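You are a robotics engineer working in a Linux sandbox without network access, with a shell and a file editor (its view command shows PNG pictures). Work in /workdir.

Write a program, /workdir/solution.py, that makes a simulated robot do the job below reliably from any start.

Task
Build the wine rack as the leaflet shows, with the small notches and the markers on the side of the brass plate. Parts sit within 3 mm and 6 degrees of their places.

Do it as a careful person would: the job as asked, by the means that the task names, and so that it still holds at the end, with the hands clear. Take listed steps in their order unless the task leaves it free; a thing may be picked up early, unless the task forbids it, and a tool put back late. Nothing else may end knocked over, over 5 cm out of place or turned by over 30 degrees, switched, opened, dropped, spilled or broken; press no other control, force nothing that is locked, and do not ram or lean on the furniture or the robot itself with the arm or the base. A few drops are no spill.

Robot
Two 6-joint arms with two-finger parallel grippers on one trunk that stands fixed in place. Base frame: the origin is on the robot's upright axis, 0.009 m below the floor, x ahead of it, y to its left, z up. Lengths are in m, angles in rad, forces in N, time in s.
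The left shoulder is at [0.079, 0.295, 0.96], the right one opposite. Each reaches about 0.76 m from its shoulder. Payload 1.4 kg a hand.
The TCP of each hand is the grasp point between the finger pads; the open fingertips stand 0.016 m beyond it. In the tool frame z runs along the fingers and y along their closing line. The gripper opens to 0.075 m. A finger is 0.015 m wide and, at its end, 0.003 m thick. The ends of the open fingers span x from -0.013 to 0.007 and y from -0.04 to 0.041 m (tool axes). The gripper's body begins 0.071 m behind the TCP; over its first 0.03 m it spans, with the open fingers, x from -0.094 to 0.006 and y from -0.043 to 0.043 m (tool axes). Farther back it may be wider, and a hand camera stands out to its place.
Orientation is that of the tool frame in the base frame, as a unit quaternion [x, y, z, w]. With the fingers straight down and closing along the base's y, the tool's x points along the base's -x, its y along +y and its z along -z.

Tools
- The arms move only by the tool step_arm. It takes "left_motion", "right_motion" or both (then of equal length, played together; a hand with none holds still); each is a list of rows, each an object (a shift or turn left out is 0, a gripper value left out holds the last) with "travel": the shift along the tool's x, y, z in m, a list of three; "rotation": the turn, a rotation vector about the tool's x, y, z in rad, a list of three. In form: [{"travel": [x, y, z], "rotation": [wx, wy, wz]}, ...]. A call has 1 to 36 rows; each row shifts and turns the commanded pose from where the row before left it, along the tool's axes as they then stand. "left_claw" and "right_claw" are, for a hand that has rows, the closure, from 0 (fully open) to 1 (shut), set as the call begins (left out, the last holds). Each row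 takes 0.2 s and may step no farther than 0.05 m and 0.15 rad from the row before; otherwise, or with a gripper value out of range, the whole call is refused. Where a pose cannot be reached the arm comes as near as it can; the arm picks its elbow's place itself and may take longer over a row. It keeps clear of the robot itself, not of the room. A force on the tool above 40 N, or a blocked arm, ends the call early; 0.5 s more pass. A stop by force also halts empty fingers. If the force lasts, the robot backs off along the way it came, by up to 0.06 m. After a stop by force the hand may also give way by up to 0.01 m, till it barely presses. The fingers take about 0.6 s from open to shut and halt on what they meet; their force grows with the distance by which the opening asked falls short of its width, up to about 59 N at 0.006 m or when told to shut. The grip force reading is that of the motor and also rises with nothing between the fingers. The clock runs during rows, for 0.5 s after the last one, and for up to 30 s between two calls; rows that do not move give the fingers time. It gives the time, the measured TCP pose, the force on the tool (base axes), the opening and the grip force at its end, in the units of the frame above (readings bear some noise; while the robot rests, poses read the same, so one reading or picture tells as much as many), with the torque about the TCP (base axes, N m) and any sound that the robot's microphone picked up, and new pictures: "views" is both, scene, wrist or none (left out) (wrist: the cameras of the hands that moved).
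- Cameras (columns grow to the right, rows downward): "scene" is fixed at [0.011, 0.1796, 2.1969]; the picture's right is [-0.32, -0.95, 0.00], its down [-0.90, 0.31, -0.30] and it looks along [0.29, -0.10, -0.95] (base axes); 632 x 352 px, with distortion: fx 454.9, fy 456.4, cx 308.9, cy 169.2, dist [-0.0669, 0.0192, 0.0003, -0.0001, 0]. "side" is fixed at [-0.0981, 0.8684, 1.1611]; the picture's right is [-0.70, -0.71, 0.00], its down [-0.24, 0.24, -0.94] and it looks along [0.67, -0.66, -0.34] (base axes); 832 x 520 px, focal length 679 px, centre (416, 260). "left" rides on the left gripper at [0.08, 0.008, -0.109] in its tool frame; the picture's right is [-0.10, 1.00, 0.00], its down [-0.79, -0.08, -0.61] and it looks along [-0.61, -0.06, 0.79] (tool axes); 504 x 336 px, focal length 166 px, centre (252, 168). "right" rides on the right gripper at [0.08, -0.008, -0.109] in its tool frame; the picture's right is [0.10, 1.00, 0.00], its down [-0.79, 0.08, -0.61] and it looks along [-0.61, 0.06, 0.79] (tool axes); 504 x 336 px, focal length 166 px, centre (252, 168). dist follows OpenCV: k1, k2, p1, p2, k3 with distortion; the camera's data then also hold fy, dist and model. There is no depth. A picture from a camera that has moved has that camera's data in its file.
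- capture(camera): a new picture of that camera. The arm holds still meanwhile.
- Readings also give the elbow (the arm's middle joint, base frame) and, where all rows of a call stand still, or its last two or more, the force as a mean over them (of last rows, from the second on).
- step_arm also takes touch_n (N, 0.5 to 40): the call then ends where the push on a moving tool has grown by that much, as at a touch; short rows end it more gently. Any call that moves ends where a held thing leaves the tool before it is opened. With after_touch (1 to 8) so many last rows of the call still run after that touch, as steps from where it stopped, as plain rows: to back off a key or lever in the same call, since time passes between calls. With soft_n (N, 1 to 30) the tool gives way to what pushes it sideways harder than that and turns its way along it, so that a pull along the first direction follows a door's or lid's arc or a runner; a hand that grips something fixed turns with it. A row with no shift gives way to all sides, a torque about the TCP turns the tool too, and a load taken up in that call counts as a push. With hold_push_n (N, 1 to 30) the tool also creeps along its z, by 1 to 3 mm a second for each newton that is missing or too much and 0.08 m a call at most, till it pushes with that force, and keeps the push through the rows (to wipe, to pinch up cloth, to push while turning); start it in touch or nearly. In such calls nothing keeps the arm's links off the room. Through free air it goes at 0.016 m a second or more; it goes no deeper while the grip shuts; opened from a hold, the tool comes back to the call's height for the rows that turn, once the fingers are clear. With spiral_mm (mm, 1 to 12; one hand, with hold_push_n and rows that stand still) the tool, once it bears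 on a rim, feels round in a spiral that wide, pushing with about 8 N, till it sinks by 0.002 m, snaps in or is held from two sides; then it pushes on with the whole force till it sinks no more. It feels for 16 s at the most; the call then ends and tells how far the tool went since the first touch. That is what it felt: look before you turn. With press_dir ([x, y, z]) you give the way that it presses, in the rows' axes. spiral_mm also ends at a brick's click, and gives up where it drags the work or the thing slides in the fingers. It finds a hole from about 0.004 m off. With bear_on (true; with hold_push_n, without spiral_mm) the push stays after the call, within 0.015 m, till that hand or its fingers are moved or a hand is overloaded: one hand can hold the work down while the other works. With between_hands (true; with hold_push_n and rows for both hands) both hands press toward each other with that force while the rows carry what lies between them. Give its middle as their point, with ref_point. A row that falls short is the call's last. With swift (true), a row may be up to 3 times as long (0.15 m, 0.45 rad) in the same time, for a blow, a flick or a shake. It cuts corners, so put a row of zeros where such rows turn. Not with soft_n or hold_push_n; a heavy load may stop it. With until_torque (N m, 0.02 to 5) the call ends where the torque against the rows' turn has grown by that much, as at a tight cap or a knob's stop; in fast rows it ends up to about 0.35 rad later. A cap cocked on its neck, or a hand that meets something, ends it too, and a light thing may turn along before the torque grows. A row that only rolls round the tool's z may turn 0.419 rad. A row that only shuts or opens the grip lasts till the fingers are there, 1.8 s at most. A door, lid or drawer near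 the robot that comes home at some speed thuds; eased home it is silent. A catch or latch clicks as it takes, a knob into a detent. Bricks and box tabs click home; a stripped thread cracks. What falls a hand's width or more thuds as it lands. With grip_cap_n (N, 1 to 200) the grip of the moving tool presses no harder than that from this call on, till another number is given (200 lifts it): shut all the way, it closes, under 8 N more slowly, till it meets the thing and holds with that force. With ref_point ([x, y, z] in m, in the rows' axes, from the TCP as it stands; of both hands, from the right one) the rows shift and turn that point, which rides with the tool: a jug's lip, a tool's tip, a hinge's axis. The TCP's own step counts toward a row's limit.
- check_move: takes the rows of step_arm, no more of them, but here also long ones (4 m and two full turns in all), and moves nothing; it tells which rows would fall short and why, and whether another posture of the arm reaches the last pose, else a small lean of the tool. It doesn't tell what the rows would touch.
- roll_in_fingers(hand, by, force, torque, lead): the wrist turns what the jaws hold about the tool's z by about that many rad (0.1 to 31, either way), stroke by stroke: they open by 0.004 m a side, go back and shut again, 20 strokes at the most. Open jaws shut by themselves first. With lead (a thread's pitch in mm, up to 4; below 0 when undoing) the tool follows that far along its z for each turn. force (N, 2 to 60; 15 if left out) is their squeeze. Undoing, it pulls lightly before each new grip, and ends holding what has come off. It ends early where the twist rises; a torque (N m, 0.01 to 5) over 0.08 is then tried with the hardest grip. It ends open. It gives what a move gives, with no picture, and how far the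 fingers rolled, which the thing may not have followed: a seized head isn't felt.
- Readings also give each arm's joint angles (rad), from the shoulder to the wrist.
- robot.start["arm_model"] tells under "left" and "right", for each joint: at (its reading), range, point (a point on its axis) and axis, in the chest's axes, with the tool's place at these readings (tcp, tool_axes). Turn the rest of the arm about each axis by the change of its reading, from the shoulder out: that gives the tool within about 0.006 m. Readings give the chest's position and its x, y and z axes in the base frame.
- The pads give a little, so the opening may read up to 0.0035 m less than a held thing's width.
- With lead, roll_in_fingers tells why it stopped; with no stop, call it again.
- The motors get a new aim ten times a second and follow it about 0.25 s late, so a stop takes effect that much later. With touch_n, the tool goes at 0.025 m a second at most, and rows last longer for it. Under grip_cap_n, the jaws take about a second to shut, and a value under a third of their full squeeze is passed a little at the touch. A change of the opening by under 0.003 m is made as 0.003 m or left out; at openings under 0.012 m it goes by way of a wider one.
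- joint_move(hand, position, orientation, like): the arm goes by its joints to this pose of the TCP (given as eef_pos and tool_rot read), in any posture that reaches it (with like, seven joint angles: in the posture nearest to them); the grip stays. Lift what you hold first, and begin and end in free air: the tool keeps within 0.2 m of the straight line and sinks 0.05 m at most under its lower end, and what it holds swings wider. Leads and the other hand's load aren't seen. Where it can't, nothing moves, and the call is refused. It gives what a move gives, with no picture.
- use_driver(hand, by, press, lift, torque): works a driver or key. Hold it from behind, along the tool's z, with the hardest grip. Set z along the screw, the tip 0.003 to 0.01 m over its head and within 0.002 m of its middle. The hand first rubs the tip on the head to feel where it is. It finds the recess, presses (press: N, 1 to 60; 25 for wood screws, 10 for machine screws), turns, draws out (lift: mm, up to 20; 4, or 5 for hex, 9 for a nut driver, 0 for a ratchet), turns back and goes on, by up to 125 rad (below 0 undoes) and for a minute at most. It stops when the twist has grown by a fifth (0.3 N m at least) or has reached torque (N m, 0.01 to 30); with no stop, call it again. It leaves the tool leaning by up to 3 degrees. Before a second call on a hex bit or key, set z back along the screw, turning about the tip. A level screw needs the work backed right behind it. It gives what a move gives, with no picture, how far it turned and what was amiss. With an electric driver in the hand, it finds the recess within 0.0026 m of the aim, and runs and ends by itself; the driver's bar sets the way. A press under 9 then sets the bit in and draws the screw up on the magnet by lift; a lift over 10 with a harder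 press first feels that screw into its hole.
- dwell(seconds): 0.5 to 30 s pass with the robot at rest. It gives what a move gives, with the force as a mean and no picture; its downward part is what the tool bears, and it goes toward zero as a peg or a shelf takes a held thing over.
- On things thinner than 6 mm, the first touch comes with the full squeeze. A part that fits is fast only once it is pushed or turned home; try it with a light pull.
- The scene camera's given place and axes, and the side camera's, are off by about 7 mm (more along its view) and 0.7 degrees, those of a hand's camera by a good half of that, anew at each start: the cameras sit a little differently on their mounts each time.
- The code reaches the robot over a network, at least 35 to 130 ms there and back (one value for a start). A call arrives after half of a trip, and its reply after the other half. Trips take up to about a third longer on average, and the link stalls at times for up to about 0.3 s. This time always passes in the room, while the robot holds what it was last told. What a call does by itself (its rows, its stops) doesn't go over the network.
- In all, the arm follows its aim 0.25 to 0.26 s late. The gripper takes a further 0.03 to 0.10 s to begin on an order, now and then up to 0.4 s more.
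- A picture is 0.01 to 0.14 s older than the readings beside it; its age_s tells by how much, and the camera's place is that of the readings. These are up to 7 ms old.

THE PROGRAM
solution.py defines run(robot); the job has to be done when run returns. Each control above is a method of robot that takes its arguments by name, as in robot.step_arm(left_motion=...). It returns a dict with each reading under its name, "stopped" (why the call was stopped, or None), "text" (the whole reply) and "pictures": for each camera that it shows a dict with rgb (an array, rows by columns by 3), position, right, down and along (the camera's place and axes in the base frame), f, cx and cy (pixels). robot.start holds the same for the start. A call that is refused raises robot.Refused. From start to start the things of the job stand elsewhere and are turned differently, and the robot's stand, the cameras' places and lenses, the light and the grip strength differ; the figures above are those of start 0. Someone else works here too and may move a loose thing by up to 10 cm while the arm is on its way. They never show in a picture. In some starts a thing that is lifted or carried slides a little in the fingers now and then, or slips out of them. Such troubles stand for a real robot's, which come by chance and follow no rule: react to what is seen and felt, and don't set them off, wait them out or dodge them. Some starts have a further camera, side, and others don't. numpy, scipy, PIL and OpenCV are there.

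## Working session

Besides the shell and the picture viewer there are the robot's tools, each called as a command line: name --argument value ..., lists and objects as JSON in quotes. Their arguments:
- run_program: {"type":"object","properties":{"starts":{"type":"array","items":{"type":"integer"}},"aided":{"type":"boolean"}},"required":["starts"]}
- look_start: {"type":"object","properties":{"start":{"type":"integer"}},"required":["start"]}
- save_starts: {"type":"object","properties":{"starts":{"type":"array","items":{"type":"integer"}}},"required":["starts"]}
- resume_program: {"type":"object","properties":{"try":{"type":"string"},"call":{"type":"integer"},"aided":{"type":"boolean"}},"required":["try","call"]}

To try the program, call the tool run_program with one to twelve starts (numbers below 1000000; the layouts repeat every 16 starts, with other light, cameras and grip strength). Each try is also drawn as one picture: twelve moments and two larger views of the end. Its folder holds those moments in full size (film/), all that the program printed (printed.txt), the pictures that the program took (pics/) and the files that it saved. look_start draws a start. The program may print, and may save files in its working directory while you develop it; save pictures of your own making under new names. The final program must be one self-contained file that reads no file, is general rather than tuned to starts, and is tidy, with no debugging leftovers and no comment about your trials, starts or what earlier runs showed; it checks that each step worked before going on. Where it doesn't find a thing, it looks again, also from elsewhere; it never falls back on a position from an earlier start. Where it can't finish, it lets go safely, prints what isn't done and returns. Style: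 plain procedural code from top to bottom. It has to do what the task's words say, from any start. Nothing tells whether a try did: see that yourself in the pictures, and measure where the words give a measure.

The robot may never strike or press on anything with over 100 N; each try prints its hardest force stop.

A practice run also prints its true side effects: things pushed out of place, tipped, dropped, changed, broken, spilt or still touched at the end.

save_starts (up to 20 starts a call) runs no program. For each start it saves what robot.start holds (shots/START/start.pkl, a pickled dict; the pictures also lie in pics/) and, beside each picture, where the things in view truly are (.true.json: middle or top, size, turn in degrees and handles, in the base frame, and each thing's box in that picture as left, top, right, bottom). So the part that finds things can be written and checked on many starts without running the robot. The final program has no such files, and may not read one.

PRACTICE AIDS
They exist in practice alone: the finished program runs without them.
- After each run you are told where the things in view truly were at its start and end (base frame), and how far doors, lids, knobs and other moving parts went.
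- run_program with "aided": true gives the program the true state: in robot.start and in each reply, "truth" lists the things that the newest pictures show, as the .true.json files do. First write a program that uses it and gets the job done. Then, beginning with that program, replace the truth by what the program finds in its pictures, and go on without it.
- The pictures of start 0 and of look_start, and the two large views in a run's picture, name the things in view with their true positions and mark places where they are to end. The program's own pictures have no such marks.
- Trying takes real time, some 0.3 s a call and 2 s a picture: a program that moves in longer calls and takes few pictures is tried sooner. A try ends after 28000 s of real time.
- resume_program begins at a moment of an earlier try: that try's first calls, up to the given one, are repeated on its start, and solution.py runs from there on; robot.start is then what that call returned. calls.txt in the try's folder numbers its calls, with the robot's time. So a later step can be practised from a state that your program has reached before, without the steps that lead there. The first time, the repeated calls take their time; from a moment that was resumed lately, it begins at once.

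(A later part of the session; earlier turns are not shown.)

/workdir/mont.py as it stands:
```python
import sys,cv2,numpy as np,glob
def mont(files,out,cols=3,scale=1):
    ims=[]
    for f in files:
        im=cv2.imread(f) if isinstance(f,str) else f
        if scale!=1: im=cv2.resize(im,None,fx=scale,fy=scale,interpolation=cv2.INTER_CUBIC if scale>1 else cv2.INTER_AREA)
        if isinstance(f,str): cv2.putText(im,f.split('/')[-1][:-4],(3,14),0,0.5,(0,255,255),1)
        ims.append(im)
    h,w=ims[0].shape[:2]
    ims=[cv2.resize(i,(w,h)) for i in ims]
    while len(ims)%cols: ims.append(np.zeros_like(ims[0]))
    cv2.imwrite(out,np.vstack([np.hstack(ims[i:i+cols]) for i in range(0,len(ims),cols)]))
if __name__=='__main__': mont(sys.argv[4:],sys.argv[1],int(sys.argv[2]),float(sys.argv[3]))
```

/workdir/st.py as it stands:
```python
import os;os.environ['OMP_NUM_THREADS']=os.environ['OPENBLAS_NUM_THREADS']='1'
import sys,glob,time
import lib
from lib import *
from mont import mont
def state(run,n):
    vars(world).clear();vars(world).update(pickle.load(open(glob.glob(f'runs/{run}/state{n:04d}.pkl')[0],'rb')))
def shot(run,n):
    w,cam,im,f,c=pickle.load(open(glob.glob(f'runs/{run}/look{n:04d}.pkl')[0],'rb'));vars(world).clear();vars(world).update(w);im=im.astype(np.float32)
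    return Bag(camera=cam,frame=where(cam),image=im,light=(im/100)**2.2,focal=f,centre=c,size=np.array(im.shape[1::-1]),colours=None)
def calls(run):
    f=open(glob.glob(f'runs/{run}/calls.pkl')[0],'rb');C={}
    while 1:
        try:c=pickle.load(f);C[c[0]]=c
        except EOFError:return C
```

```bash
cd /workdir && cat > t_tr.py <<'EOF'
from st import *
run,a,b=sys.argv[1],int(sys.argv[2]),int(sys.argv[3]);C=calls(run);last=None
for n in range(a,min(b,max(C))+1):
    t=C[n][4].get('truth') or [];m=[x for x in t if x['name'].startswith(sys.argv[4])]
    if not m: continue
    s=[(x['name'][:4],[round(1000*v) for v in x['centre']],x['yaw'],x.get('tilt')) for x in t if 'base' in x['name'] or norm(np.array(x['centre'])-m[0]['centre'])<.02]
    k=s and [x for x in s if x[0].startswith(sys.argv[4][:3])][0][1]
    if k!=last: print(n,C[n][1][:4],*s)
    last=k
EOF
python3 t_tr.py 019_start43 720 900 green | tr -d "'(,)"; python3 t_tr.py 019_start38 650 1064 green | tr -d "'(,)"; grep -E "MOVE|UNSURE" runs/019_start38/log.txt | tail -10 | cut -c1-60
```

```text
720 step wine [467 19 762] -68.0 0 neck [393 -11 891] -68.0 0 gree [393 -10 893] 112.0 2
721 step wine [467 19 762] -68.0 0 neck [393 -11 891] -68.0 0 gree [393 -10 892] 112.0 0
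826 step wine [467 19 762] -68.0 0 neck [392 -11 891] -68.0 0 gree [393 -12 892] 112.0 0
829 step wine [467 19 762] -68.0 0 neck [392 -11 891] -68.0 0 gree [394 -12 892] 112.0 0
830 dwel wine [467 19 762] -68.0 0 neck [392 -11 891] -68.0 0 gree [394 -13 892] 112.0 0
859 step wine [467 19 762] -68.0 0 neck [392 -11 891] -68.0 1 gree [392 -13 892] 112.0 1
862 step wine [467 19 762] -68.0 0 neck [392 -10 891] -68.0 0 gree [393 -13 892] 112.0 0
650 dwel wine [454 -105 750] -44.0 0 gree [397 -162 881] 136.0 1
653 step wine [454 -105 750] -44.0 0 gree [396 -162 880] 136.0 0
712 step wine [454 -105 750] -44.0 0 gree [397 -162 880] 136.0 0
716 step wine [454 -105 750] -44.0 0 gree [401 -166 880] 135.0 0
717 step wine [454 -105 750] -44.0 0 gree [400 -165 880] 136.0 0
718 step wine [454 -105 750] -44.0 0 gree [401 -166 880] 136.0 0
719 step wine [454 -105 750] -44.0 0 gree [400 -165 881] 136.0 0
720 step wine [454 -105 750] -44.0 0 gree [401 -166 880] 136.0 0
786 dwel wine [454 -105 750] -44.0 0 gree [402 -165 880] 136.0 0
861 step wine [454 -105 750] -44.0 0 gree [401 -165 880] 136.0 0
864 step wine [454 -105 750] -44.0 0 gree [401 -166 880] 136.0 0
868 step wine [454 -105 750] -44.0 0 gree [401 -165 880] 136.0 0
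917 step wine [454 -105 750] -44.0 0 gree [402 -165 880] 136.0 0
918 step wine [454 -105 750] -44.0 0 gree [401 -166 880] 136.0 0
921 step wine [454 -105 750] -44.0 0 gree [401 -165 880] 136.0 0
926 step wine [454 -105 750] -44.0 0 gree [402 -165 880] 136.0 0
975 step wine [454 -105 750] -44.0 0 gree [402 -166 880] 136.0 0
976 step wine [454 -105 750] -44.0 0 gree [401 -166 880] 136.0 1
1052 step wine [454 -105 750] -44.0 0 gree [402 -165 880] 136.0 0
1053 step wine [454 -105 750] -44.0 0 gree [401 -166 880] 136.0 0
[695] MOVE post16 left slot 2.383 [ 0.472 -0.238  0.892]
[730] MOVE post13 left slot 1.011 [0.43  0.027 0.892]
[762] MOVE post15 left slot 1.053 [ 0.318 -0.087  0.892]
[795] MOVE bott5 left slot 1.925 [ 0.507 -0.048  0.951]
[837] MOVE neck7 right slot 1.38 [ 0.396 -0.162  0.95 ]
[871] MOVE blue20 left table 5.132 [0.41  0.15  0.733]
[894] MOVE blue20 right slot 1.65 [ 0.395 -0.162  0.964]
[951] MOVE top8 right slot 1.166 [ 0.529 -0.181  0.991]
[1006] MOVE top9 left table 5.296 [0.42  0.21  0.733]
[1029] MOVE top9 right slot 1.382 [ 0.374 -0.03   0.99 ]
```

```bash
cd /workdir && wc -l src/*.py && cat src/a_core.py src/b_shapes.py
```

```text
   156 src/a_core.py
   137 src/b_shapes.py
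   161 src/c_estimate.py
   374 src/d_vision.py
   212 src/e_find.py
   344 src/f_plan.py
   168 src/g_move.py
   314 src/h_act.py
   219 src/i_run.py
    62 src/z_debug.py
  2147 total
"""Builds the wine rack.

The program finds the parts by fitting their outlines to the pictures, and learns the errors of
the arms from the same fits. It slides the base to where both arms reach every peg, then mounts
the parts in the leaflet's order, looking before and after each grasp and each insertion.
Poses are 4 x 4 matrices; small motions are six numbers, a shift and then a rotation vector.
"""
from types import SimpleNamespace as Bag

import cv2
import numpy as np
from numpy.linalg import inv, norm
from scipy.linalg import block_diag
from scipy.spatial.transform import Rotation

world = Bag()

# ---------------------------------------------------------------- poses

X, Y, Z = np.eye(3)


def unit(v):
    return v / (norm(v, axis=-1, keepdims=True) + 1e-12)


def pose(shift=(0, 0, 0), rotation=(0, 0, 0)):
    shift, rotation = np.broadcast_arrays(np.asarray(shift, float), np.asarray(rotation, float))
    result = np.zeros(shift.shape[:-1] + (4, 4))
    matrices = Rotation.from_rotvec(rotation.reshape(-1, 3).copy()).as_matrix()
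    result[..., :3, :3] = matrices.reshape(shift.shape + (3,))
    result[..., :3, 3] = shift
    result[..., 3, 3] = 1
    return result


def turn(axis, angle):
    """Poses turned about the axis with that number."""
    i, j = (axis + 1) % 3, (axis + 2) % 3
    result = np.zeros(np.shape(angle) + (4, 4))
    result[..., axis, axis] = result[..., 3, 3] = 1
    result[..., i, i] = result[..., j, j] = np.cos(angle)
    result[..., j, i] = np.sin(angle)
    result[..., i, j] = -result[..., j, i]
    return result


def from_six(six):
    return pose(six[..., :3], six[..., 3:])


def to_six(frame):
    return np.concatenate([frame[..., :3, 3], Rotation.from_matrix(frame[..., :3, :3]).as_rotvec()], -1)


def carry(frame, points):
    """Points of a frame, or of many frames, in the outer axes."""
    return points @ np.swapaxes(frame[..., :3, :3], -1, -2) + frame[..., None, :3, 3]


def raised(frame, height):
    return pose(np.multiply.outer(height, Z)) @ frame


def heading(frame):
    return np.arctan2(frame[..., 1, 0], frame[..., 0, 0])


def blend(first, last, shares):
    return first @ from_six(np.outer(shares, to_six(inv(first) @ last)))


def adjoint(frame):
    """Turns a small motion in a frame's own axes into one about the outer origin."""
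    result = np.kron(np.eye(2), frame[:3, :3])
    result[:3, 3:] = np.cross(frame[:3, 3], frame[:3, :3].T).T
    return result


def lattice(*axes):
    return np.stack(np.meshgrid(*axes, indexing='ij'), -1).reshape(-1, len(axes)).astype(float)


# ---------------------------------------------------------------- the arms' kinematics

LINKS = pose([[0, 0, 0], [.02, 0, 0], [0, 0, .264], [.245, 0, .06], [0, 0, -.074], [0, 0, 0]])
AXES = (2, 1, 1, 1, 0, 2)
TOOL = pose([-.044, 0, -.1663], np.pi * Y)
LOWEST = np.array([-2.5, -1.5, -1.28, -3.08, -1.5, -2.03])
HIGHEST = np.array([2.5, 2., 1.45, -.06, 1.5, 2.03])
MASSES = ((1, 1.47, (0, 0, .13)), (2, .98, (.12, 0, .055)), (3, .47, (.05, 0, -.06)),
          (4, .4, (0, 0, -.003)), (5, .7, (-.003, 0, -.08)))
FRICTION_BAND = np.array([.006, .018, .014, .009, .011, .009])
TREMOR = np.array([.0185, .054, -.042, .034, .038, -.036])
STIFFNESS = np.array([80, 80, 80, 10, 10, 10.])
FULL_OPENING = .075


def chain(root, angles):
    """The frames of the six links and of the tool."""
    frames = [root]
    for joint, axis in enumerate(AXES):
        frames.append(frames[-1] @ LINKS[joint] @ turn(axis, angles[..., joint]))
    return frames[1:] + [frames[-1] @ TOOL]


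def jacobian(frames, point):
    axes = np.array([frame[:3, axis] for frame, axis in zip(frames, AXES)])
    levers = point - np.array([frame[:3, 3] for frame in frames[:6]])
    return np.vstack([np.cross(axes, levers).T, axes.T])


def angles_for(root, tool):
    """Joint angles for tool poses, and by how much the arm stays short of full stretch."""
    wrist = inv(root) @ tool @ inv(TOOL)
    swing = np.arctan2(wrist[..., 1, 3], wrist[..., 0, 3])
    wrist = turn(2, -swing) @ wrist
    pitch = np.arctan2(wrist[..., 0, 2], wrist[..., 2, 2])
    bend = -np.arcsin(np.clip(wrist[..., 1, 2], -1, 1))
    roll = np.arctan2(wrist[..., 1, 0], wrist[..., 1, 1])
    out = wrist[..., 0, 3] - LINKS[1, 0, 3] - LINKS[4, 2, 3] * np.sin(pitch)
    up = wrist[..., 2, 3] - LINKS[4, 2, 3] * np.cos(pitch)
    upper, fore, span = norm(LINKS[2, :3, 3]), norm(LINKS[3, :3, 3]), np.hypot(out, up)
    fold = np.arccos(np.clip((span ** 2 - upper ** 2 - fore ** 2) / (2 * upper * fore), -1, 1))
    shoulder = np.arctan2(out, up) - np.arctan2(fore * np.sin(fold), upper + fore * np.cos(fold))
    elbow = fold - np.arctan2(LINKS[3, 0, 3], LINKS[3, 2, 3])
    return np.stack([swing, shoulder, elbow, pitch - shoulder - elbow, bend, roll], -1), upper + fore - span


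def weight_torques(angles):
    frames = chain(np.eye(4), angles)
    torques = np.zeros(6)
    for link, mass, middle in MASSES:
        torques[:link + 1] -= 9.8 * mass * jacobian(frames, carry(frames[link], np.array(middle))[0])[2, :link + 1]
    return torques


def motor_angles(arm, reply):
    """The motors' angles that agree best with the joint, tool and elbow readings."""
    read = np.array(reply[arm.name + '_joint angles'])[[0, 1, 3, 4, 5, 6]]
    angles = (read - np.pi / 2 * np.array([0, 0, 1, 1, 1, 0])) * [-arm.side, 1, 1, 1, arm.side, arm.side]
    frames = chain(arm.shoulder, angles)
    tip, elbow = frames[6][:3, 3], frames[2][:3, 3]
    twist = Rotation.from_quat(reply[arm.name + '_tool_rot']) * Rotation.from_matrix(frames[6][:3, :3].T)
    slopes = np.vstack([np.eye(6), jacobian(frames, tip), jacobian(frames, elbow)[:3] * [1, 1, 0, 0, 0, 0]])
    gaps = np.r_[np.zeros(6), reply[arm.name + '_eef_pos'] - tip, twist.as_rotvec(), reply[arm.name + '_elbow'] - elbow]
    noise = np.repeat([6e-4, 6e-4, 1.5e-4, 1e-3, 2e-4], 3)
    return angles + np.linalg.lstsq(slopes / noise[:, None], gaps / noise, rcond=None)[0]


def posture(arm, bearing, reach, height, tilt, bend=0, roll=0):
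    """Joint angles for a tool pose given about the shoulder, in degrees, mirrored for the right arm."""
    bearing, bend, roll = arm.side * np.radians([bearing, bend, roll])
    tool = (turn(2, bearing) @ pose([reach, 0, height]) @ turn(1, -np.radians(tilt))
            @ turn(0, bend) @ turn(2, roll) @ turn(1, np.pi))
    return angles_for(np.eye(4), tool)[0]


# ---------------------------------------------------------------- shapes of the things and of the robot

OTHER, TABLE, OAK, DOWEL, WALNUT, BLACK, RED, GREEN, BLUE, PAPER = range(10)
MARKERS = {'red marker': RED, 'green marker': GREEN, 'blue marker': BLUE}
RAILS = {'neck rail': (.0167, .012), 'bottle rail': (.04, .02)}
PEG_X, PEG_Y, PEG_RADIUS, PEG_HEIGHT = .108, .08, .006, .014
BASE_HEIGHT, RAIL_HEIGHT, POST_HEIGHT, BAR_HEIGHT, MARKER_HEIGHT, MARKER_ROOF = .022, .04, .058, .02, .029, .003
EDGE_STEP = .003
CORNERS = lattice((-1, 1), (-1, 1), (0,))
BOX_FACES = np.vstack([np.eye(3), -np.eye(3)])


def new_shape():
    """Convex solids hide things, edges and tubes are matched to pictures, blocks are kept clear of."""
    return Bag(solids=[], edges=[], tubes=[], blocks=[])


def add_edge(shape, start, end, face, other_face, colour, step):
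    count = max(1, round(norm(end - start) / step))
    for share in (np.arange(count) + .5) / count:
        shape.edges.append(np.r_[start + share * (end - start), (end - start) / count, face, other_face, colour])


def add_prism(shape, profile, half_width, colour, step=EDGE_STEP):
    """A body with a flat foot, from its anticlockwise profile in x and z."""
    points = np.insert(np.array(profile, float), 1, 0, axis=1)
    following = np.roll(points, -1, 0)
    faces = np.cross(Y, unit(following - points))
    for start, end, face, last_face in zip(points, following, faces, np.roll(faces, 1, 0)):
        for side in (-Y, Y):
            add_edge(shape, start + half_width * side, end + half_width * side, face, side, colour, step)
        if face @ last_face < .85:
            add_edge(shape, start - half_width * Y, start + half_width * Y, face, last_face, colour, step)
        if face[2] > .01:
            limits = np.array([start[0], -end[0], half_width, half_width, 0, face @ start])
            shape.solids.append((np.array([X, -X, Y, -Y, -Z, face]), limits, colour))


def add_beam(shape, length, width, height, colour, top=()):
    foot = .0009
    add_prism(shape, [(-length / 2, foot), (length / 2, foot), (length / 2, height), *top, (-length / 2, height)],
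              width / 2, colour)
    shape.blocks.append((pose(height / 2 * Z), (length / 2, width / 2, height / 2, 0)))


def add_tube(shape, foot, height, radius, chamfer, colour):
    count = 16 if chamfer else 24
    out = turn(2, np.arange(count) * 2 * np.pi / count)[:, :3, 0]
    up, slope, rim = np.tile(Z, (count, 1)), unit(out + Z), foot + (height - chamfer) * Z
    rings = [(foot, radius, out, -up), (rim, radius, out, slope if chamfer else up)]
    if chamfer:
        rings.append((foot + height * Z, radius - chamfer, slope, up))
    for middle, size, face, other_face in rings:
        along = np.cross(Z, out) * 2 * np.pi * size / count
        shape.edges += list(np.c_[middle + size * out, along, face, other_face, np.full(count, colour)])
    limits = np.r_[out @ foot + radius * np.cos(np.pi / count), slope @ rim + radius / 2 ** .5, foot[2] + height, -foot[2]]
    shape.solids.append((np.vstack([out, slope, Z, -Z]), limits, colour))
    for level in np.arange(EDGE_STEP / 2, height - chamfer, EDGE_STEP):
        shape.tubes.append(np.r_[foot + level * Z, radius, colour])
    shape.blocks.append((pose(foot + height / 2 * Z), (0, 0, height / 2, radius)))


def make_shape(kind):
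    shape, pegs = new_shape(), []
    if kind == 'base':
        add_beam(shape, .2587, .1987, BASE_HEIGHT - .0006, WALNUT)
        pegs = CORNERS * [PEG_X, PEG_Y, 0] + BASE_HEIGHT * Z
    elif kind in RAILS:
        radius, depth = RAILS[kind]
        arc = np.linspace(1, -1, 11) * np.arccos(1 - depth / radius)
        notches = [(middle + radius * np.sin(angle), RAIL_HEIGHT - depth + radius * (1 - np.cos(angle)))
                   for middle in (.046, -.046) for angle in arc]
        add_beam(shape, .24, .024, RAIL_HEIGHT, OAK, notches)
        pegs = lattice((-PEG_X, PEG_X), (0,), (RAIL_HEIGHT,))
    elif kind == 'post':
        add_tube(shape, 0 * Z, POST_HEIGHT, .0119, 0, BLACK)
        pegs = [POST_HEIGHT * Z]
    elif kind == 'top bar':
        add_beam(shape, .184, .024, BAR_HEIGHT, WALNUT)
    elif kind in MARKERS:
        add_beam(shape, .0356, .0305, MARKER_HEIGHT, MARKERS[kind])
        shape.edges = [edge for edge in shape.edges if edge[2] > .001 or edge[4] == 0]
        walls = [(.0152, -.0122, 0), (-.0122, .0152, 0), (.0152, .0152, MARKER_ROOF - MARKER_HEIGHT)]
        shape.solids = [(BOX_FACES, np.array([.0178, left, MARKER_HEIGHT, .0178, right, foot]), MARKERS[kind])
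                        for left, right, foot in walls]
    else:
        add_prism(shape, [(-.077, .003), (.077, .26), (.074, .265)], .206, PAPER, .015)
        shape.blocks = [(pose(.133 * Z, .535 * Y), (.003, .21, .156, 0)), (pose(), (.09, .21, .003, 0))]
    for peg in pegs:
        add_tube(shape, peg, PEG_HEIGHT, PEG_RADIUS, .0013, DOWEL)
    shape.edges, shape.tubes = np.array(shape.edges), np.reshape(shape.tubes, (-1, 5))
    shape.low, shape.high = shape.edges[:, :3].min(0) * [1, 1, 0], shape.edges[:, :3].max(0)
    shape.middle, shape.colour = (shape.low + shape.high) / 2, shape.solids[0][2]
    points = world.random.uniform(shape.low, shape.high, (400, 3))
    within = [(points @ faces.T < limits).all(1) for faces, limits, colour in shape.solids if colour == shape.colour]
    shape.inside = points[np.any(within, 0)][:60]
    if kind == 'leaflet':
        shape.inside = shape.middle + .94 * (shape.edges[::3, :3] - shape.middle)
    shape.balls = np.vstack([shape.edges[::4, :4] * [1, 1, 1, 0], shape.tubes[4:-4:4, :4]])
    return shape


def strut(start, end, radius, count):
    return np.c_[np.linspace(start, end, count), np.broadcast_to(radius, count)]


FINGER = [np.vstack([strut((.003, .0015, .0145), (.0015, .005, -.012), np.linspace(.002, .005, 5), 5),
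                     strut((-.008, .0015, .0145), (-.03, .005, -.012), np.linspace(.002, .005, 5), 5),
                     strut((-.001, .008, -.023), (-.005, .0115, -.05), np.linspace(.008, .012, 3), 3),
                     strut((-.04, .008, -.023), (-.058, .0115, -.05), np.linspace(.008, .012, 3), 3),
                     strut((-.01, .004, -.005), (-.03, .0115, -.05), np.linspace(.004, .012, 4), 4)]),
          strut((-.005, .0115, -.062), (-.083, .0115, -.064), .013, 4)]
HAND = [lattice(np.linspace(-.08, -.006, 4), np.linspace(-.033, .033, 4), (-.076,), (.016,)),
        strut((-.044, 0, -.11), (-.044, 0, -.19), .033, 3),
        np.vstack([strut((0, 0, -.125), (.06, 0, -.125), .008, 4), (.089, 0, -.121, .024)])]
LIMBS = [(1, strut((0, 0, 0), (0, 0, .264), .05, 4)), (2, strut((.03, 0, .055), (.245, 0, .06), .04, 5)),
         (3, strut((.065, 0, -.074), (.03, 0, -.02), .04, 2))]
SHELF = Bag(blocks=[(pose([0, 0, .778]), (.165, .45, .1, 0))])
TRUNK = [strut((-.02, -.08, 1.52), (-.02, .08, 1.52), .11, 3), strut((-.05, 0, .87), (-.05, 0, 1.5), .05, 5),
         lattice((-.155, 0, .1, .155), np.linspace(-.44, .44, 9), (.8, .866), (.012,))]


def hand_balls(opening):
    """Balls, as centre and radius in the tool's axes, for each convex piece of the hand."""
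    return [(piece + [0, opening / 2, 0, 0]) * [1, side, 1, 1] for side in (1, -1) for piece in FINGER] + HAND


def carry_balls(frame, balls):
    centres = carry(frame, balls[:, :3])
    return np.concatenate([centres, np.broadcast_to(balls[:, 3:], centres.shape[:-1] + (1,))], -1)


def arm_balls(frames, opening):
    return ([carry_balls(frames[link], piece) for link, piece in LIMBS]
            + [carry_balls(frames[6], piece) for piece in hand_balls(opening)])
```

```bash
cd /workdir && cat src/h_act.py
```

```text
# ---------------------------------------------------------------- handling parts

def reach_for(arm, thing, grip, width):
    """Lowers the open fingers round a thing, looking on the way, and shuts them. Tells whether they hold it."""
    planned = where(thing) @ grip
    set_opening(arm, approach_opening(width))
    if not travel_to(arm, raised(planned, HOVER)):
        return False
    for height, tolerance in ((.03, .005), (0, .0025)):
        look(arm.name)
        thing.misses += thing.amiss
        tool = where(thing) @ grip
        if doubtful_things() or miss(arm, planned, tool) > .012 or not settle_at(arm, raised(tool, height), tolerance):
            break
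    else:
        set_opening(arm, 0)
        debug('grip', tag(thing), arm.opening)  #D
        if -.004 < arm.opening - width < .002:
            return True
        set_opening(arm, approach_opening(max(width, arm.opening)))
        thing.misses = 2
    ease(arm, raised(planned, HOVER))
    return False


def take_hold(move):
    arm, part = move.arm, move.part
    if not reach_for(arm, part, move.grip, move.width):
        return False
    attach(part, arm)
    world.covariance[part.span, part.span] += in_own_axes(part, where(arm), [.0005, .004, .0005, .03, .005, .03])
    constrain(part, where(arm) @ inv(move.grip), where(arm), [1, .0003, 1, .005, 1, .005])
    return True


def still_holds(arm):
    """Looks whether the part is in the fingers, and where."""
    part = held_by(arm)
    if arm.opening < .008:
        attach(part, world.table)
        part.found, part.misses = False, 2
        debug('DROPPED', tag(part))  #D
        return False
    look(arm.name)
    return not part.amiss


def aim(move, height):
    """The tool pose that holds the part this high over its goal."""
    return raised(where(move.onto) @ move.goal, height) @ inv(move.part.local)


def height_over_goal(move):
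    ends = np.outer((-.9, .9), X) * move.part.shape.high
    return (carry(where(move.part), ends) - carry(where(move.onto) @ move.goal, ends))[:, 2].max()


def has_sunk(move):
    """Whether the held part has started onto its pegs or its rail."""
    height = height_over_goal(move)
    return height < lead_of(move.part.kind) - .005 and miss(move.arm, aim(move, height), where(move.arm)) < .008


def relax(arm):
    step([arm], [np.tile(arm.angles - arm.sag, (2, 1))])


def let_go(arm, onto):
    relax(arm)
    part = held_by(arm)
    attach(part, onto)
    loosen(part, .3)
    set_opening(arm, approach_opening(arm.opening))


def withdraw(arm, height):
    """Moves the hand straight up, or down, by as much of the height as the arm reaches."""
    tools = raised(where(arm), np.linspace(0, height, 13))
    ease(arm, tools[np.cumprod(np.isfinite(strain(arm, tools[1:], .3)[1])).sum()], .007)


def lift(arm):
    """Lifts the held part, and tells whether it came free. One that takes the rack along is put back."""
    part, before = held_by(arm), where(arm)
    rack = np.vstack([carry_balls(where(thing), thing.shape.balls) for thing in world.things
                      if thing is world.base or thing.slot])
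    if clearance(rack, blocks_of([(part.shape, where(part))])) < -.002 and not world.base.amiss:
        withdraw(arm, .025)
        if still_holds(arm) and world.base.amiss:
            debug('STUCK', tag(part))  #D
            ease(arm, before, .003)
            let_go(arm, world.base)
            withdraw(arm, HOVER)
            return False
    withdraw(arm, before[2, 3] + HOVER - where(arm)[2, 3])
    return part.found and still_holds(arm)


def set_down(move):
    arm, part = move.arm, move.part
    if not (travel_to(arm, aim(move, HOVER)) and (still_holds(arm) or part.found)):
        return False
    if not settle_at(arm, aim(move, .008), .005) or not press(arm, aim(move, -.002), 2):
        return False
    debug('down', 1000 * height_over_goal(move))  #D
    let_go(arm, world.table)
    constrain(part, where(world.table) @ move.goal, pose(where(part)[:3, 3]), [1, 1, .0002, .002, .002, 1])
    withdraw(arm, HOVER)
    look(arm.name)
    return not part.amiss


def line_up(arm, tool, tolerance):
    """Holds the part a little higher, where a nod of the shoulder alone brings the tool to this pose."""
    angles = angles_for(arm.parent.local, tool)[0]
    nod = np.eye(6)[1] / norm((tool - arm.shoulder)[:2, 3])

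    def is_close(leeway):
        arc = chain(arm.parent.local, true_angles(arm) + np.outer(np.arange(.001, .012, .0003), nod))[6]
        return miss(arm, tool, arc).min() < leeway * tolerance

    return settle(arm, chain(arm.parent.local, angles - .0065 * nod)[6], is_close)


def nod_down(move, height):
    """Lowers the part by the shoulder alone, while friction keeps the other joints exactly as they are."""
    arm = move.arm
    reach = norm((where(arm) - arm.shoulder)[:2, 3])
    for surplus in (.02, .033, .046):
        if height_over_goal(move) < height + .002:
            break
        nod = (height_over_goal(move) - height) / reach + surplus + (arm.angles - arm.command - arm.sag)[1]
        if not step([arm], [arm.command + np.outer(np.linspace(.4, 1, 4), np.eye(6)[1] * nod)]):
            return False
    return True


def engage(move, attempt):
    """Lowers the held part onto its pegs or its rail, a little aside if earlier attempts were blocked."""
    arm, lead = move.arm, lead_of(move.part.kind)
    offset = turn(2, 2.4 * attempt)[:3, 0] * (.0018 if attempt > 1 else 0)
    if attempt:
        debug('BLOCKED', attempt)  #D
        ease(arm, aim(move, lead + .006), .003)
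    if not (line_up(arm, aim(move, lead), .004) and still_holds(arm) and not world.base.amiss
            and line_up(arm, pose(offset) @ aim(move, lead - .0007), .001)):
        return False
    debug('above', 1000 * to_six(inv(where(move.onto) @ move.goal) @ where(move.part)))  #D
    if not (nod_down(move, lead - .004) and press(arm, aim(move, lead - .01), 3)):
        return False
    debug('pressed', 3, 1000 * to_six(inv(where(move.onto) @ move.goal) @ where(move.part)))  #D
    return (has_sunk(move) or press(arm, aim(move, lead - .01), 7)) and still_holds(arm)


def push_home(move):
    for force in (6, 10, 15, 20):
        if not (press(move.arm, aim(move, -.001), force) and still_holds(move.arm) and has_sunk(move)):
            return False
        debug('pressed', force, 1000 * to_six(inv(where(move.onto) @ move.goal) @ where(move.part)))  #D
        if height_over_goal(move) < .0012 + force / 20000:
            break
    return True


def centre_on_rail(move):
    """Nothing guides a marker along its rail, so it is seated anew, allowing for its drift, until it is central."""
    arm, drift = move.arm, 0
    for attempt in range(5):
        if attempt:
            ease(arm, aim(move, .006), .003)
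        allowance = pose(-drift * where(move.part)[:3, 0])
        if not (line_up(arm, allowance @ aim(move, 0), .004) and still_holds(arm)
                and line_up(arm, allowance @ aim(move, 0), .0009) and nod_down(move, -.003)):
            return False
        relax(arm)
        if not (still_holds(arm) and (height_over_goal(move) < .002 or push_home(move))):
            return False
        debug('nodded', 1000 * to_six(inv(where(move.onto) @ move.goal) @ where(move.part)))  #D
        off_centre = (inv(where(move.onto) @ move.goal) @ where(move.part))[0, 3]
        if abs(off_centre) < .0009 + .0002 * attempt:
            break
        drift += .7 * off_centre
    return True


def seat(move):
    for attempt in range(7):
        if not (has_sunk(move) or engage(move, attempt)):
            break
        if has_sunk(move):
            return centre_on_rail(move) if move.part.kind in MARKERS else push_home(move)
    return False


def mount(move):
    arm, part = move.arm, move.part
    if not (has_sunk(move) or lift(arm) and travel_to(arm, aim(move, lead_of(part.kind) + .025))):
        return False
    if not still_holds(arm) or world.base.misses > 1:
        return False
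    if not seat(move):
        if part.found:
            ease(arm, aim(move, height_over_goal(move)))
            lift(arm)
        return False
    let_go(arm, world.base)
    if abs(height_over_goal(move)) < .0025:
        slide = .01 if part.kind in MARKERS else .0004
        constrain(part, where(world.base) @ move.goal, where(part), [slide, .0004, .0003, .004, .004, .004])
    else:
        debug('UNSURE', tag(part))  #D
        assume(part, world.base, raised(where(world.base) @ move.goal, max(height_over_goal(move), 0) / 2), 1)
    withdraw(arm, HOVER)
    return check_mounted(part, move.slot, [look(arm.name)])


def check_mounted(part, slot, views):
    """Views a part from further sides if its place is uncertain, and counts it as mounted if it sits in the slot."""
    for side in range(2 if part.kind in MARKERS or part.amiss or distance_from(slot, part) > .0015 else 0):
        debug('  check', 1000 * (part.local - slot.local)[:3, 3], part.shown, part.match)  #D
        views += look_at(middle_of(part), views, .02)
    debug('MOUNTED', tag(part), 1000 * (part.local - slot.local)[:3, 3], part.match)  #D
    limit = min(.0015 + .0003 * part.failures, .0027) if part.kind in MARKERS else .0027
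    part.misses += 2 * part.amiss
    part.slot = None if part.amiss or distance_from(slot, part) > limit else slot
    return bool(part.slot)


def distance_from(slot, part):
    return norm((part.local - slot.local)[:3, 3])


def carry_out(move):
    debug('MOVE', tag(move.part), move.arm.name, 'slot' if move.slot else 'table', move.cost, (where(move.onto) @ move.goal)[:3, 3])  #D
    park(other_arm(move.arm))
    if not (take_hold(move) and (mount(move) if move.slot else lift(move.arm) and set_down(move))):
        debug('FAILED', tag(move.part))  #D
        move.part.failures += 1


def put_aside(arm):
    """Sets the held part down as it is held: on a free place of the table, or else on whatever is under it."""
    part = held_by(arm)
    for attempt in range(3):
        if held_by(arm) and (still_holds(arm) or part.found):
            debug('ASIDE', tag(part))  #D
            places = free_places(part, nearest_rest(part), 600)
            tools = raised(places, .004) @ inv(part.local)
            costs = tool_costs(arm, tools, approach_opening(arm.opening), obstacles(part, [rack_bulk()]), HOVER)
            if np.isfinite(costs).any():
                goal = inv(where(world.table)) @ places[costs.argmin()]
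                set_down(Bag(arm=arm, part=part, onto=world.table, goal=goal))
    if held_by(arm):
        debug('LOWERED', tag(part))  #D
        balls = carry_balls(raised(where(part), np.arange(0, -.5, -.003)), part.shape.balls)
        free = (clearance(balls, obstacles(part)) > 0) & (balls[..., 2].min(1) > table_height())
        withdraw(arm, -.003 * np.cumprod(free[1:]).sum())
        let_go(arm, world.table)
        withdraw(arm, HOVER)
        part.misses = 2


def rake_in(part):
    """Draws a part that lies too far off for a grasp toward the robot. Tells whether there was a way to."""
    plan = plan_raking(part)
    if not plan:
        return False
    arm, tool, pull = plan
    debug('RAKE', tag(part), arm.name, tool[:3, 2:].T.ravel(), pull[:3, 3])  #D
    grip = inv(where(part)) @ tool
    park(other_arm(arm))
    set_opening(arm, 0)
    if travel_to(arm, raised(tool, HOVER)):
        look(arm.name)
        if not part.amiss and miss(arm, tool, where(part) @ grip) < .008:
            tool = where(part) @ grip
            if settle_at(arm, raised(tool, .003), .003) and press(arm, raised(tool, -.006), 0):
                ease(arm, pull @ raised(tool, -.006), .008)
            withdraw(arm, HOVER)
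            part.found, part.misses = False, 2
    part.failures += .5
    return True


def slide_base(path):
    """Draws the base along a path by two of its pegs, as far as the hands can follow."""
    holds = plan_slide(path, obstacles())
    count = min(hold.steps for hold in holds) if holds else 0
    debug('SLIDE', holds and [(hold.peg, int(hold.steps), round(hold.cost)) for hold in holds])  #D
    if count < 3:
        return False
    if all(reach_for(arm, world.base, hold.local, 2 * PEG_RADIUS) for arm, hold in zip(world.arms, holds)):
        grips = [inv(where(world.base)) @ where(arm) for arm in world.arms]
        frames = slide_path(where(world.base), path[count - 1], 29)
        paths = [np.array([command_for(arm, angles) for angles in angles_for(arm.parent.local, frames @ grip)[0]])
                 for arm, grip in zip(world.arms, grips)]
        if step(world.arms, [shaken(path) for path in paths]):
            debug('lag', [np.round(1000 * (arm.angles - arm.command)) for arm in world.arms])  #D
            step(world.arms, [shaken(np.linspace(arm.command, 2 * arm.command - arm.angles, 6)) for arm in world.arms])
        for arm in world.arms:
            ease(arm, where(arm))
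        before = np.array([(where(world.base) @ grip)[:3, 3] for grip in grips]) * [1, 1, 0]
        after = np.array([where(arm)[:3, 3] for arm in world.arms]) * [1, 1, 0]
        swing = np.arctan2(*(after[1] - after[0])[1::-1]) - np.arctan2(*(before[1] - before[0])[1::-1])
        assume(world.base, world.table, pose(after.mean(0), swing * Z) @ pose(-before.mean(0)) @ where(world.base), 1)
    for arm in world.arms:
        if arm.opening < .02:
            set_opening(arm, approach_opening(arm.opening))
            withdraw(arm, HOVER)
            look(arm.name)
    debug('slid', to_six(inv(world.site) @ where(world.base)))  #D
    return True
```

```bash
cd /workdir && cat src/i_run.py src/z_debug.py
```

```text
# ---------------------------------------------------------------- the job

MOST_ACTIONS = 90
LOOKOUTS = [(30, .3, .03, 20, 0, 0), (5, .42, .05, 35, 0, 15), (0, .3, 0, 5, -10, -60), (-35, .4, .03, 30, 0, 0),
            (-50, .29, 0, 5, 15, 50)]


def look_round():
    """Finds the things, and turns the base's axes so that the brass plate is on their -y side."""
    for arm in world.arms:
        park(arm)
    shots = [photograph('scene')]
    for arm in world.arms:
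        for lookout in LOOKOUTS:
            travel(arm, posture(arm, *lookout))
            shots.append(photograph(arm.name))
        park(arm)
    study(shots)
    for thing in world.things:
        thing.misses = 0 if thing.found else 2
    if not (world.base.found or seek(world.base)):
        raise RuntimeError('the base was not found')
    votes = sum(brass_votes(view) for view in up_to_date([view for reply, view in shots]))
    for side in (-1, 1, -1, 1):
        if abs(votes) < 30:
            votes += sum(brass_votes(view) for view in look_at(plate_spots(side).mean(0), [], .001))
    debug('brass', votes)  #D
    if votes < 0:
        assume(world.base, world.table, where(world.base) @ turn(2, np.pi), .3)


def look_at(spot, earlier, size):
    """Views a spot from close by and from a new side. Gives the view in a list, which is empty if there is none."""
    options = []
    for arm in world.arms:
        angles = world.random.uniform([-1.3, -.3, -.8, -1.9, -.7, -1.6], [1.3, 1.1, .9, -.25, .7, 1.6], (4000, 6))
        cameras = chain(arm.parent.local, angles)[6] @ world.cameras[arm.name].local
        eyes, local = cameras[:, :3, 3], carry(inv(cameras), spot[None])[:, 0]
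        costs = 12 * abs(norm(local, axis=1) - .17 - size) + 4 * norm(unit(local) - unit(Z - .35 * Y), axis=1)
        for view in earlier:
            costs += 2 * np.exp(-4 * norm(unit(eyes - spot) - unit(view.frame[:3, 3] - spot), axis=1) ** 2)
        best = np.argsort(costs + 9 * (table_margin(eyes) < -.08))[:60]
        for index in best[route_gaps(arm, angles[best]) > .035]:
            ray = spot - eyes[index]
            if cast(found_things(), eyes[index], ray[None])[0][0] > 1 - size / norm(ray):
                options.append((costs[index], arm, angles[index]))
    for cost, arm, angles in sorted(options, key=lambda option: option[0])[:3]:
        if park(other_arm(arm)) and travel(arm, angles):
            return [look(arm.name)]
    return []


def least_seen_spot(views, near):
    spots = table_spots(.03, .01) + .012 * Z
    seen = sum(np.minimum(visible_pixels(view, spots, Z), 20) for view in up_to_date(views))
    return spots[(seen + 60 * norm(spots - near, axis=1) + 10 * world.random.random(len(spots))).argmin()]


def middle_of(thing):
    return carry(where(thing), thing.shape.middle)[0]


def seek(thing):
    """Looks again for a thing that did not show where it was expected, from above and from close by."""
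    debug('SEEK', tag(thing), thing.found)  #D
    before, last_seen, size, views = where(thing), middle_of(thing), norm(thing.shape.high) / 2 + .015, []
    for attempt in range(2 if thing.found else 0):
        views += look_at(last_seen, views, size)
        if thing.shown > 10 and not thing.amiss:
            thing.misses = 0
            return True
    thing.found, thing.slot = False, None
    for arm in world.arms:
        park(arm)
    views.append(look('scene'))
    spots = len(views[1:]) * [last_seen]
    for attempt in range(9):
        if detect(thing, views, fallen=True) and sum(norm(spot - middle_of(thing)) < .04 for spot in spots) > 1:
            break
        spots.append(middle_of(thing) if thing.found else least_seen_spot(views, last_seen))
        thing.found = False
        views += look_at(spots[-1], views, size)
    if thing is world.base and thing.found and where(thing)[:3, 0] @ before[:3, 0] < 0:
        assume(thing, world.table, where(thing) @ turn(2, np.pi), .5)
    thing.misses = 0
    debug('SOUGHT', tag(thing), thing.found, to_six(where(thing)))  #D
    return thing.found


def doubtful_things():
    """The things that views have failed to show, other than those that carry the rack."""
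    return [thing for thing in world.things if thing.misses > 1 and not is_built_over(thing)]


def is_built_over(thing):
    done = max([part.slot.step for part in world.parts if part.slot], default=0)
    return thing.slot and done > thing.slot.step + (thing.kind in MARKERS)


def loose_parts():
    return [part for part in world.parts if part.found and not part.slot]


def vacant_slots(kind=None):
    return [slot for slot in world.slots
            if kind in (None, slot.kind) and not any(part.slot is slot for part in world.parts)]


def clear_away(parts):
    """Moves the first of these parts that can be moved to a free place."""
    for part in parts:
        slots = vacant_slots(part.kind)
        move = plan_move(part, slots[-4:], rack_before(slots[-1], world.site), must_rest=True)
        if move:
            carry_out(move)
            return True
    return False


def is_in_the_way(part, margin):
    """Whether the base would push a part, or the growing rack would shut it off."""
    if clearance(carry_balls(where(part), part.shape.balls), world.reserved) < margin:
        return True
    return picking_cost(part, blocks_of(fixtures() + [rack_bulk(part.kind)])) > 2 + picking_cost(part, blocks_of(fixtures()))


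def picking_cost(part, blocks):
    return holds_at(part, where(part)[None], blocks)[0].min()


def bring_base():
    """Does the next thing toward having the base in good reach, with room round it. Tells whether that is so."""
    here, there = sum(.25 * slot_costs(slot, np.array([where(world.base), world.site])) ** 2 for slot in world.slots)
    debug('here', here, there)  #D
    settled = here < there + .8 + .4 * world.base.failures or world.base.failures > 6
    if settled:
        world.site = where(world.base)
    path = slide_path(where(world.base), world.site, 12)
    world.reserved = blocks_of([(world.base.shape, frame) for frame in path])
    margin = 0 if settled else min(.02 + .005 * world.base.failures, .035)
    if clear_away([part for part in loose_parts() if part.failures < 4 and is_in_the_way(part, margin)]):
        return False
    if not settled:
        slide_base(path)
        world.base.failures += 1
    return settled


def mount_next():
    """Does the next thing toward filling a slot of the current step, the farthest first."""
    world.site = where(world.base)
    world.reserved = blocks_of([(world.base.shape, world.site)])
    slots = [slot for slot in vacant_slots() if slot.step == vacant_slots()[0].step]
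    slot = max(slots, key=lambda slot: (world.site @ slot.local)[0, 3])
    parts = [part for part in loose_parts() if part.kind == slot.kind]
    for direct in (True, False):
        moves = [plan_move(part, [slot], obstacles(part), direct=direct) for part in parts]
        moves = [move for move in moves if move and (move.cost < 5 or not direct)]
        if moves:
            carry_out(min(moves, key=lambda move: move.cost + move.part.failures))
            return
    if not (any(make_way_to(part) for part in parts)
            or any(seek(part) for part in world.parts if part.kind == slot.kind and not part.found)):
        raise RuntimeError(f'no {slot.kind} can be brought to the rack')


def make_way_to(part):
    """Clears away a neighbour that keeps the hand from a part, or draws the part nearer."""
    if picking_cost(part, obstacles(part)) < 3:
        return False
    if np.isinf(picking_cost(part, blocks_of(fixtures() + [rack_bulk()]))) and rake_in(part):
        return True
    others = [other for other in loose_parts() if other is not part and norm(middle_of(other) - middle_of(part)) < .2]
    others.sort(key=lambda other: norm(middle_of(other) - middle_of(part))
                - min(picking_cost(part, blocks_of(fixtures() + [(other.shape, where(other))])), 9))
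    world.reserved = blocks_of([(world.base.shape, world.site), (Bag(blocks=[(pose(), (0, 0, .1, .15))]), pose(middle_of(part)))])
    return clear_away(others) or rake_in(part)


def build():
    for action in range(MOST_ACTIONS):
        if debug_save() > DBG.turns: break  #D
        holders = [arm for arm in world.arms if held_by(arm)]
        if holders:
            put_aside(holders[0])
        elif doubtful_things():
            seek(doubtful_things()[0])
        elif not (world.base.found or seek(world.base)):
            raise RuntimeError('the base was not found')
        elif vacant_slots():
            world.placed = any(part.slot for part in world.parts) or bring_base()
            if world.placed:
                mount_next()
        else:
            break


def prepare(robot):
    if DBG.resumed: return  #D
    set_up(robot)
    look_round()
    world.site = choose_site()


def run(robot):
    robot = debug_start(robot)  #D
    try:
        prepare(robot)
        build()
    except RuntimeError as trouble:
        print('Stopped:', trouble)
    debug_save()  #D
    for arm in world.arms:
        if held_by(arm):
            put_aside(arm)
        park(arm)
    print('Not mounted: ' + ', '.join(slot.kind for slot in vacant_slots()) if vacant_slots() else 'The rack is built.')


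import pickle, time as _time
cv2.setNumThreads(1)
np.set_printoptions(precision=3, suppress=True, linewidth=170)
DBG = Bag(lines=[], loud=False, pics=[], n=0, draw=False)
def debug(*a):
    s = ' '.join(f'{x:.4g}' if isinstance(x, (float, np.floating)) else str(x.round(1) if a[0] in ('above', 'nodded', 'eased', 'pressed', 'MOUNTED') and isinstance(x, np.ndarray) else x) for x in a)
    DBG.lines.append(f'[{DBG.n}] ' + s)
    if DBG.loud: print(s)
    if hasattr(DBG, 'log'): DBG.log.write(DBG.lines[-1] + '\n')
def tag(t): return t.kind.split()[0][:4] + str([i for i, x in enumerate(world.things) if x is t][0])
def drawn(view, z=2):
    up_to_date([view])
    im = view.image.clip(0, 255).astype(np.uint8)[..., ::-1].copy()
    e = cv2.morphologyEx(view.hidden.astype(np.uint8), cv2.MORPH_GRADIENT, np.ones((2, 2), np.uint8)) > 0
    im[e] = (0, 255, 255)
    im = cv2.resize(im, None, fx=z, fy=z, interpolation=cv2.INTER_CUBIC)
    if found_things():
        o = outline(view, found_things())
        for u, s in zip(o.pixels, o.rim): cv2.circle(im, tuple(np.round(((u + .5) * z - .5) * 16).astype(int).tolist()), 8, (0, 255, 0) if s else (255, 0, 255), -1, cv2.LINE_AA, 4)
    if world.table.edge is not None:
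        f, h = world.table.edge; f = where(world.table) @ f; f[2, 3] = 0; c = carry(f, CORNERS[[0, 1, 3, 2, 0]] * [*h, 0]) + table_height() * Z
        for a, b in zip(c, c[1:]):
            for u in project(view, np.linspace(a, b, 60)): cv2.circle(im, tuple(np.clip(u * z, -99, 9999).astype(int).tolist()), 1, (0, 0, 255), -1)
    return im
def debug_observe(view, things, attempt, odds, doubts, wrong):
    if wrong.any(): debug('  doubt', attempt, [f'{tag(t)} o{o:.0f} s{t.shown:.0f} m{t.match:.2f} t{t.tinted:.2f}' for t, o, w in zip(things, odds, wrong) if w])
import os, json, traceback
DBG.resumed = False; DBG.turns = 100; DBG.truth = None; DBG.files = True; DBG.stamp = _time.time()
def debug_start(robot):
    cfg = json.load(open('/workdir/cfg.json')) if os.path.exists('/workdir/cfg.json') else {}
    print('cfg', cfg, os.getcwd(), os.cpu_count())
    DBG.turns = cfg.get('turns', 100); DBG.log = open('log.txt', 'w', buffering=1); DBG.calls = open('calls.pkl', 'wb')
    def wrap(name):
        def call(**kw):
            reply = getattr(robot, name)(**kw); DBG.n += 1
            if reply.get('truth'): DBG.truth = reply['truth']
            if 'sound' in reply['text'].lower() or 'heard' in reply['text']: debug('SOUND', [l for l in reply['text'].split('\n') if 'sound' in l.lower() or 'heard' in l])
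            pickle.dump((DBG.n, name, {k: v for k, v in kw.items() if 'motion' not in k}, [a.command for a in world.arms], {k: v for k, v in reply.items() if k != 'pictures'}), DBG.calls); DBG.calls.flush()
            return reply
        return call
    proxy = Bag(start=robot.start, Refused=robot.Refused, **{n: wrap(n) for n in ('step_arm', 'capture', 'dwell', 'joint_move')})
    if robot.start['time_s'] > 0:
        w = pickle.load(open(cfg['state'], 'rb')); vars(world).update(w); world.robot = proxy; DBG.resumed = True; DBG.n = w['n']; exec(cfg.get('exec', ''))
    return proxy
def debug_dump(name, *more):
    w = dict(vars(world), robot=None, n=DBG.n)
    pickle.dump((w, *more) if more else w, open(name, 'wb'))
def debug_save():
    debug('STATE', f'real {_time.time() - DBG.stamp:.0f}s cpu {_time.process_time():.0f}s')
    if DBG.files: debug_dump(f'state{DBG.n:04d}.pkl')
    DBG.count = getattr(DBG, 'count', 0) + 1
    return DBG.count
def debug_before(view):
    debug_dump(f'look{DBG.n:04d}.pkl', view.camera, view.image.astype(np.uint8), view.focal, view.centre)
def debug_after(view):
    cv2.imwrite(f'look{DBG.n:04d}.jpg', drawn(view), [cv2.IMWRITE_JPEG_QUALITY, 88])
    for a in world.arms:
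        p = held_by(a)
        if p: debug('   held', tag(p), f's{p.shown:.0f} m{p.match:.2f} t{p.tinted:.2f}', np.round(1000 * p.local[:3, 3], 1), np.round(p.local[:3, 2], 3))
vars(DBG).update(dict(gain=0), **json.loads(os.environ.get('P', '{}')))
```

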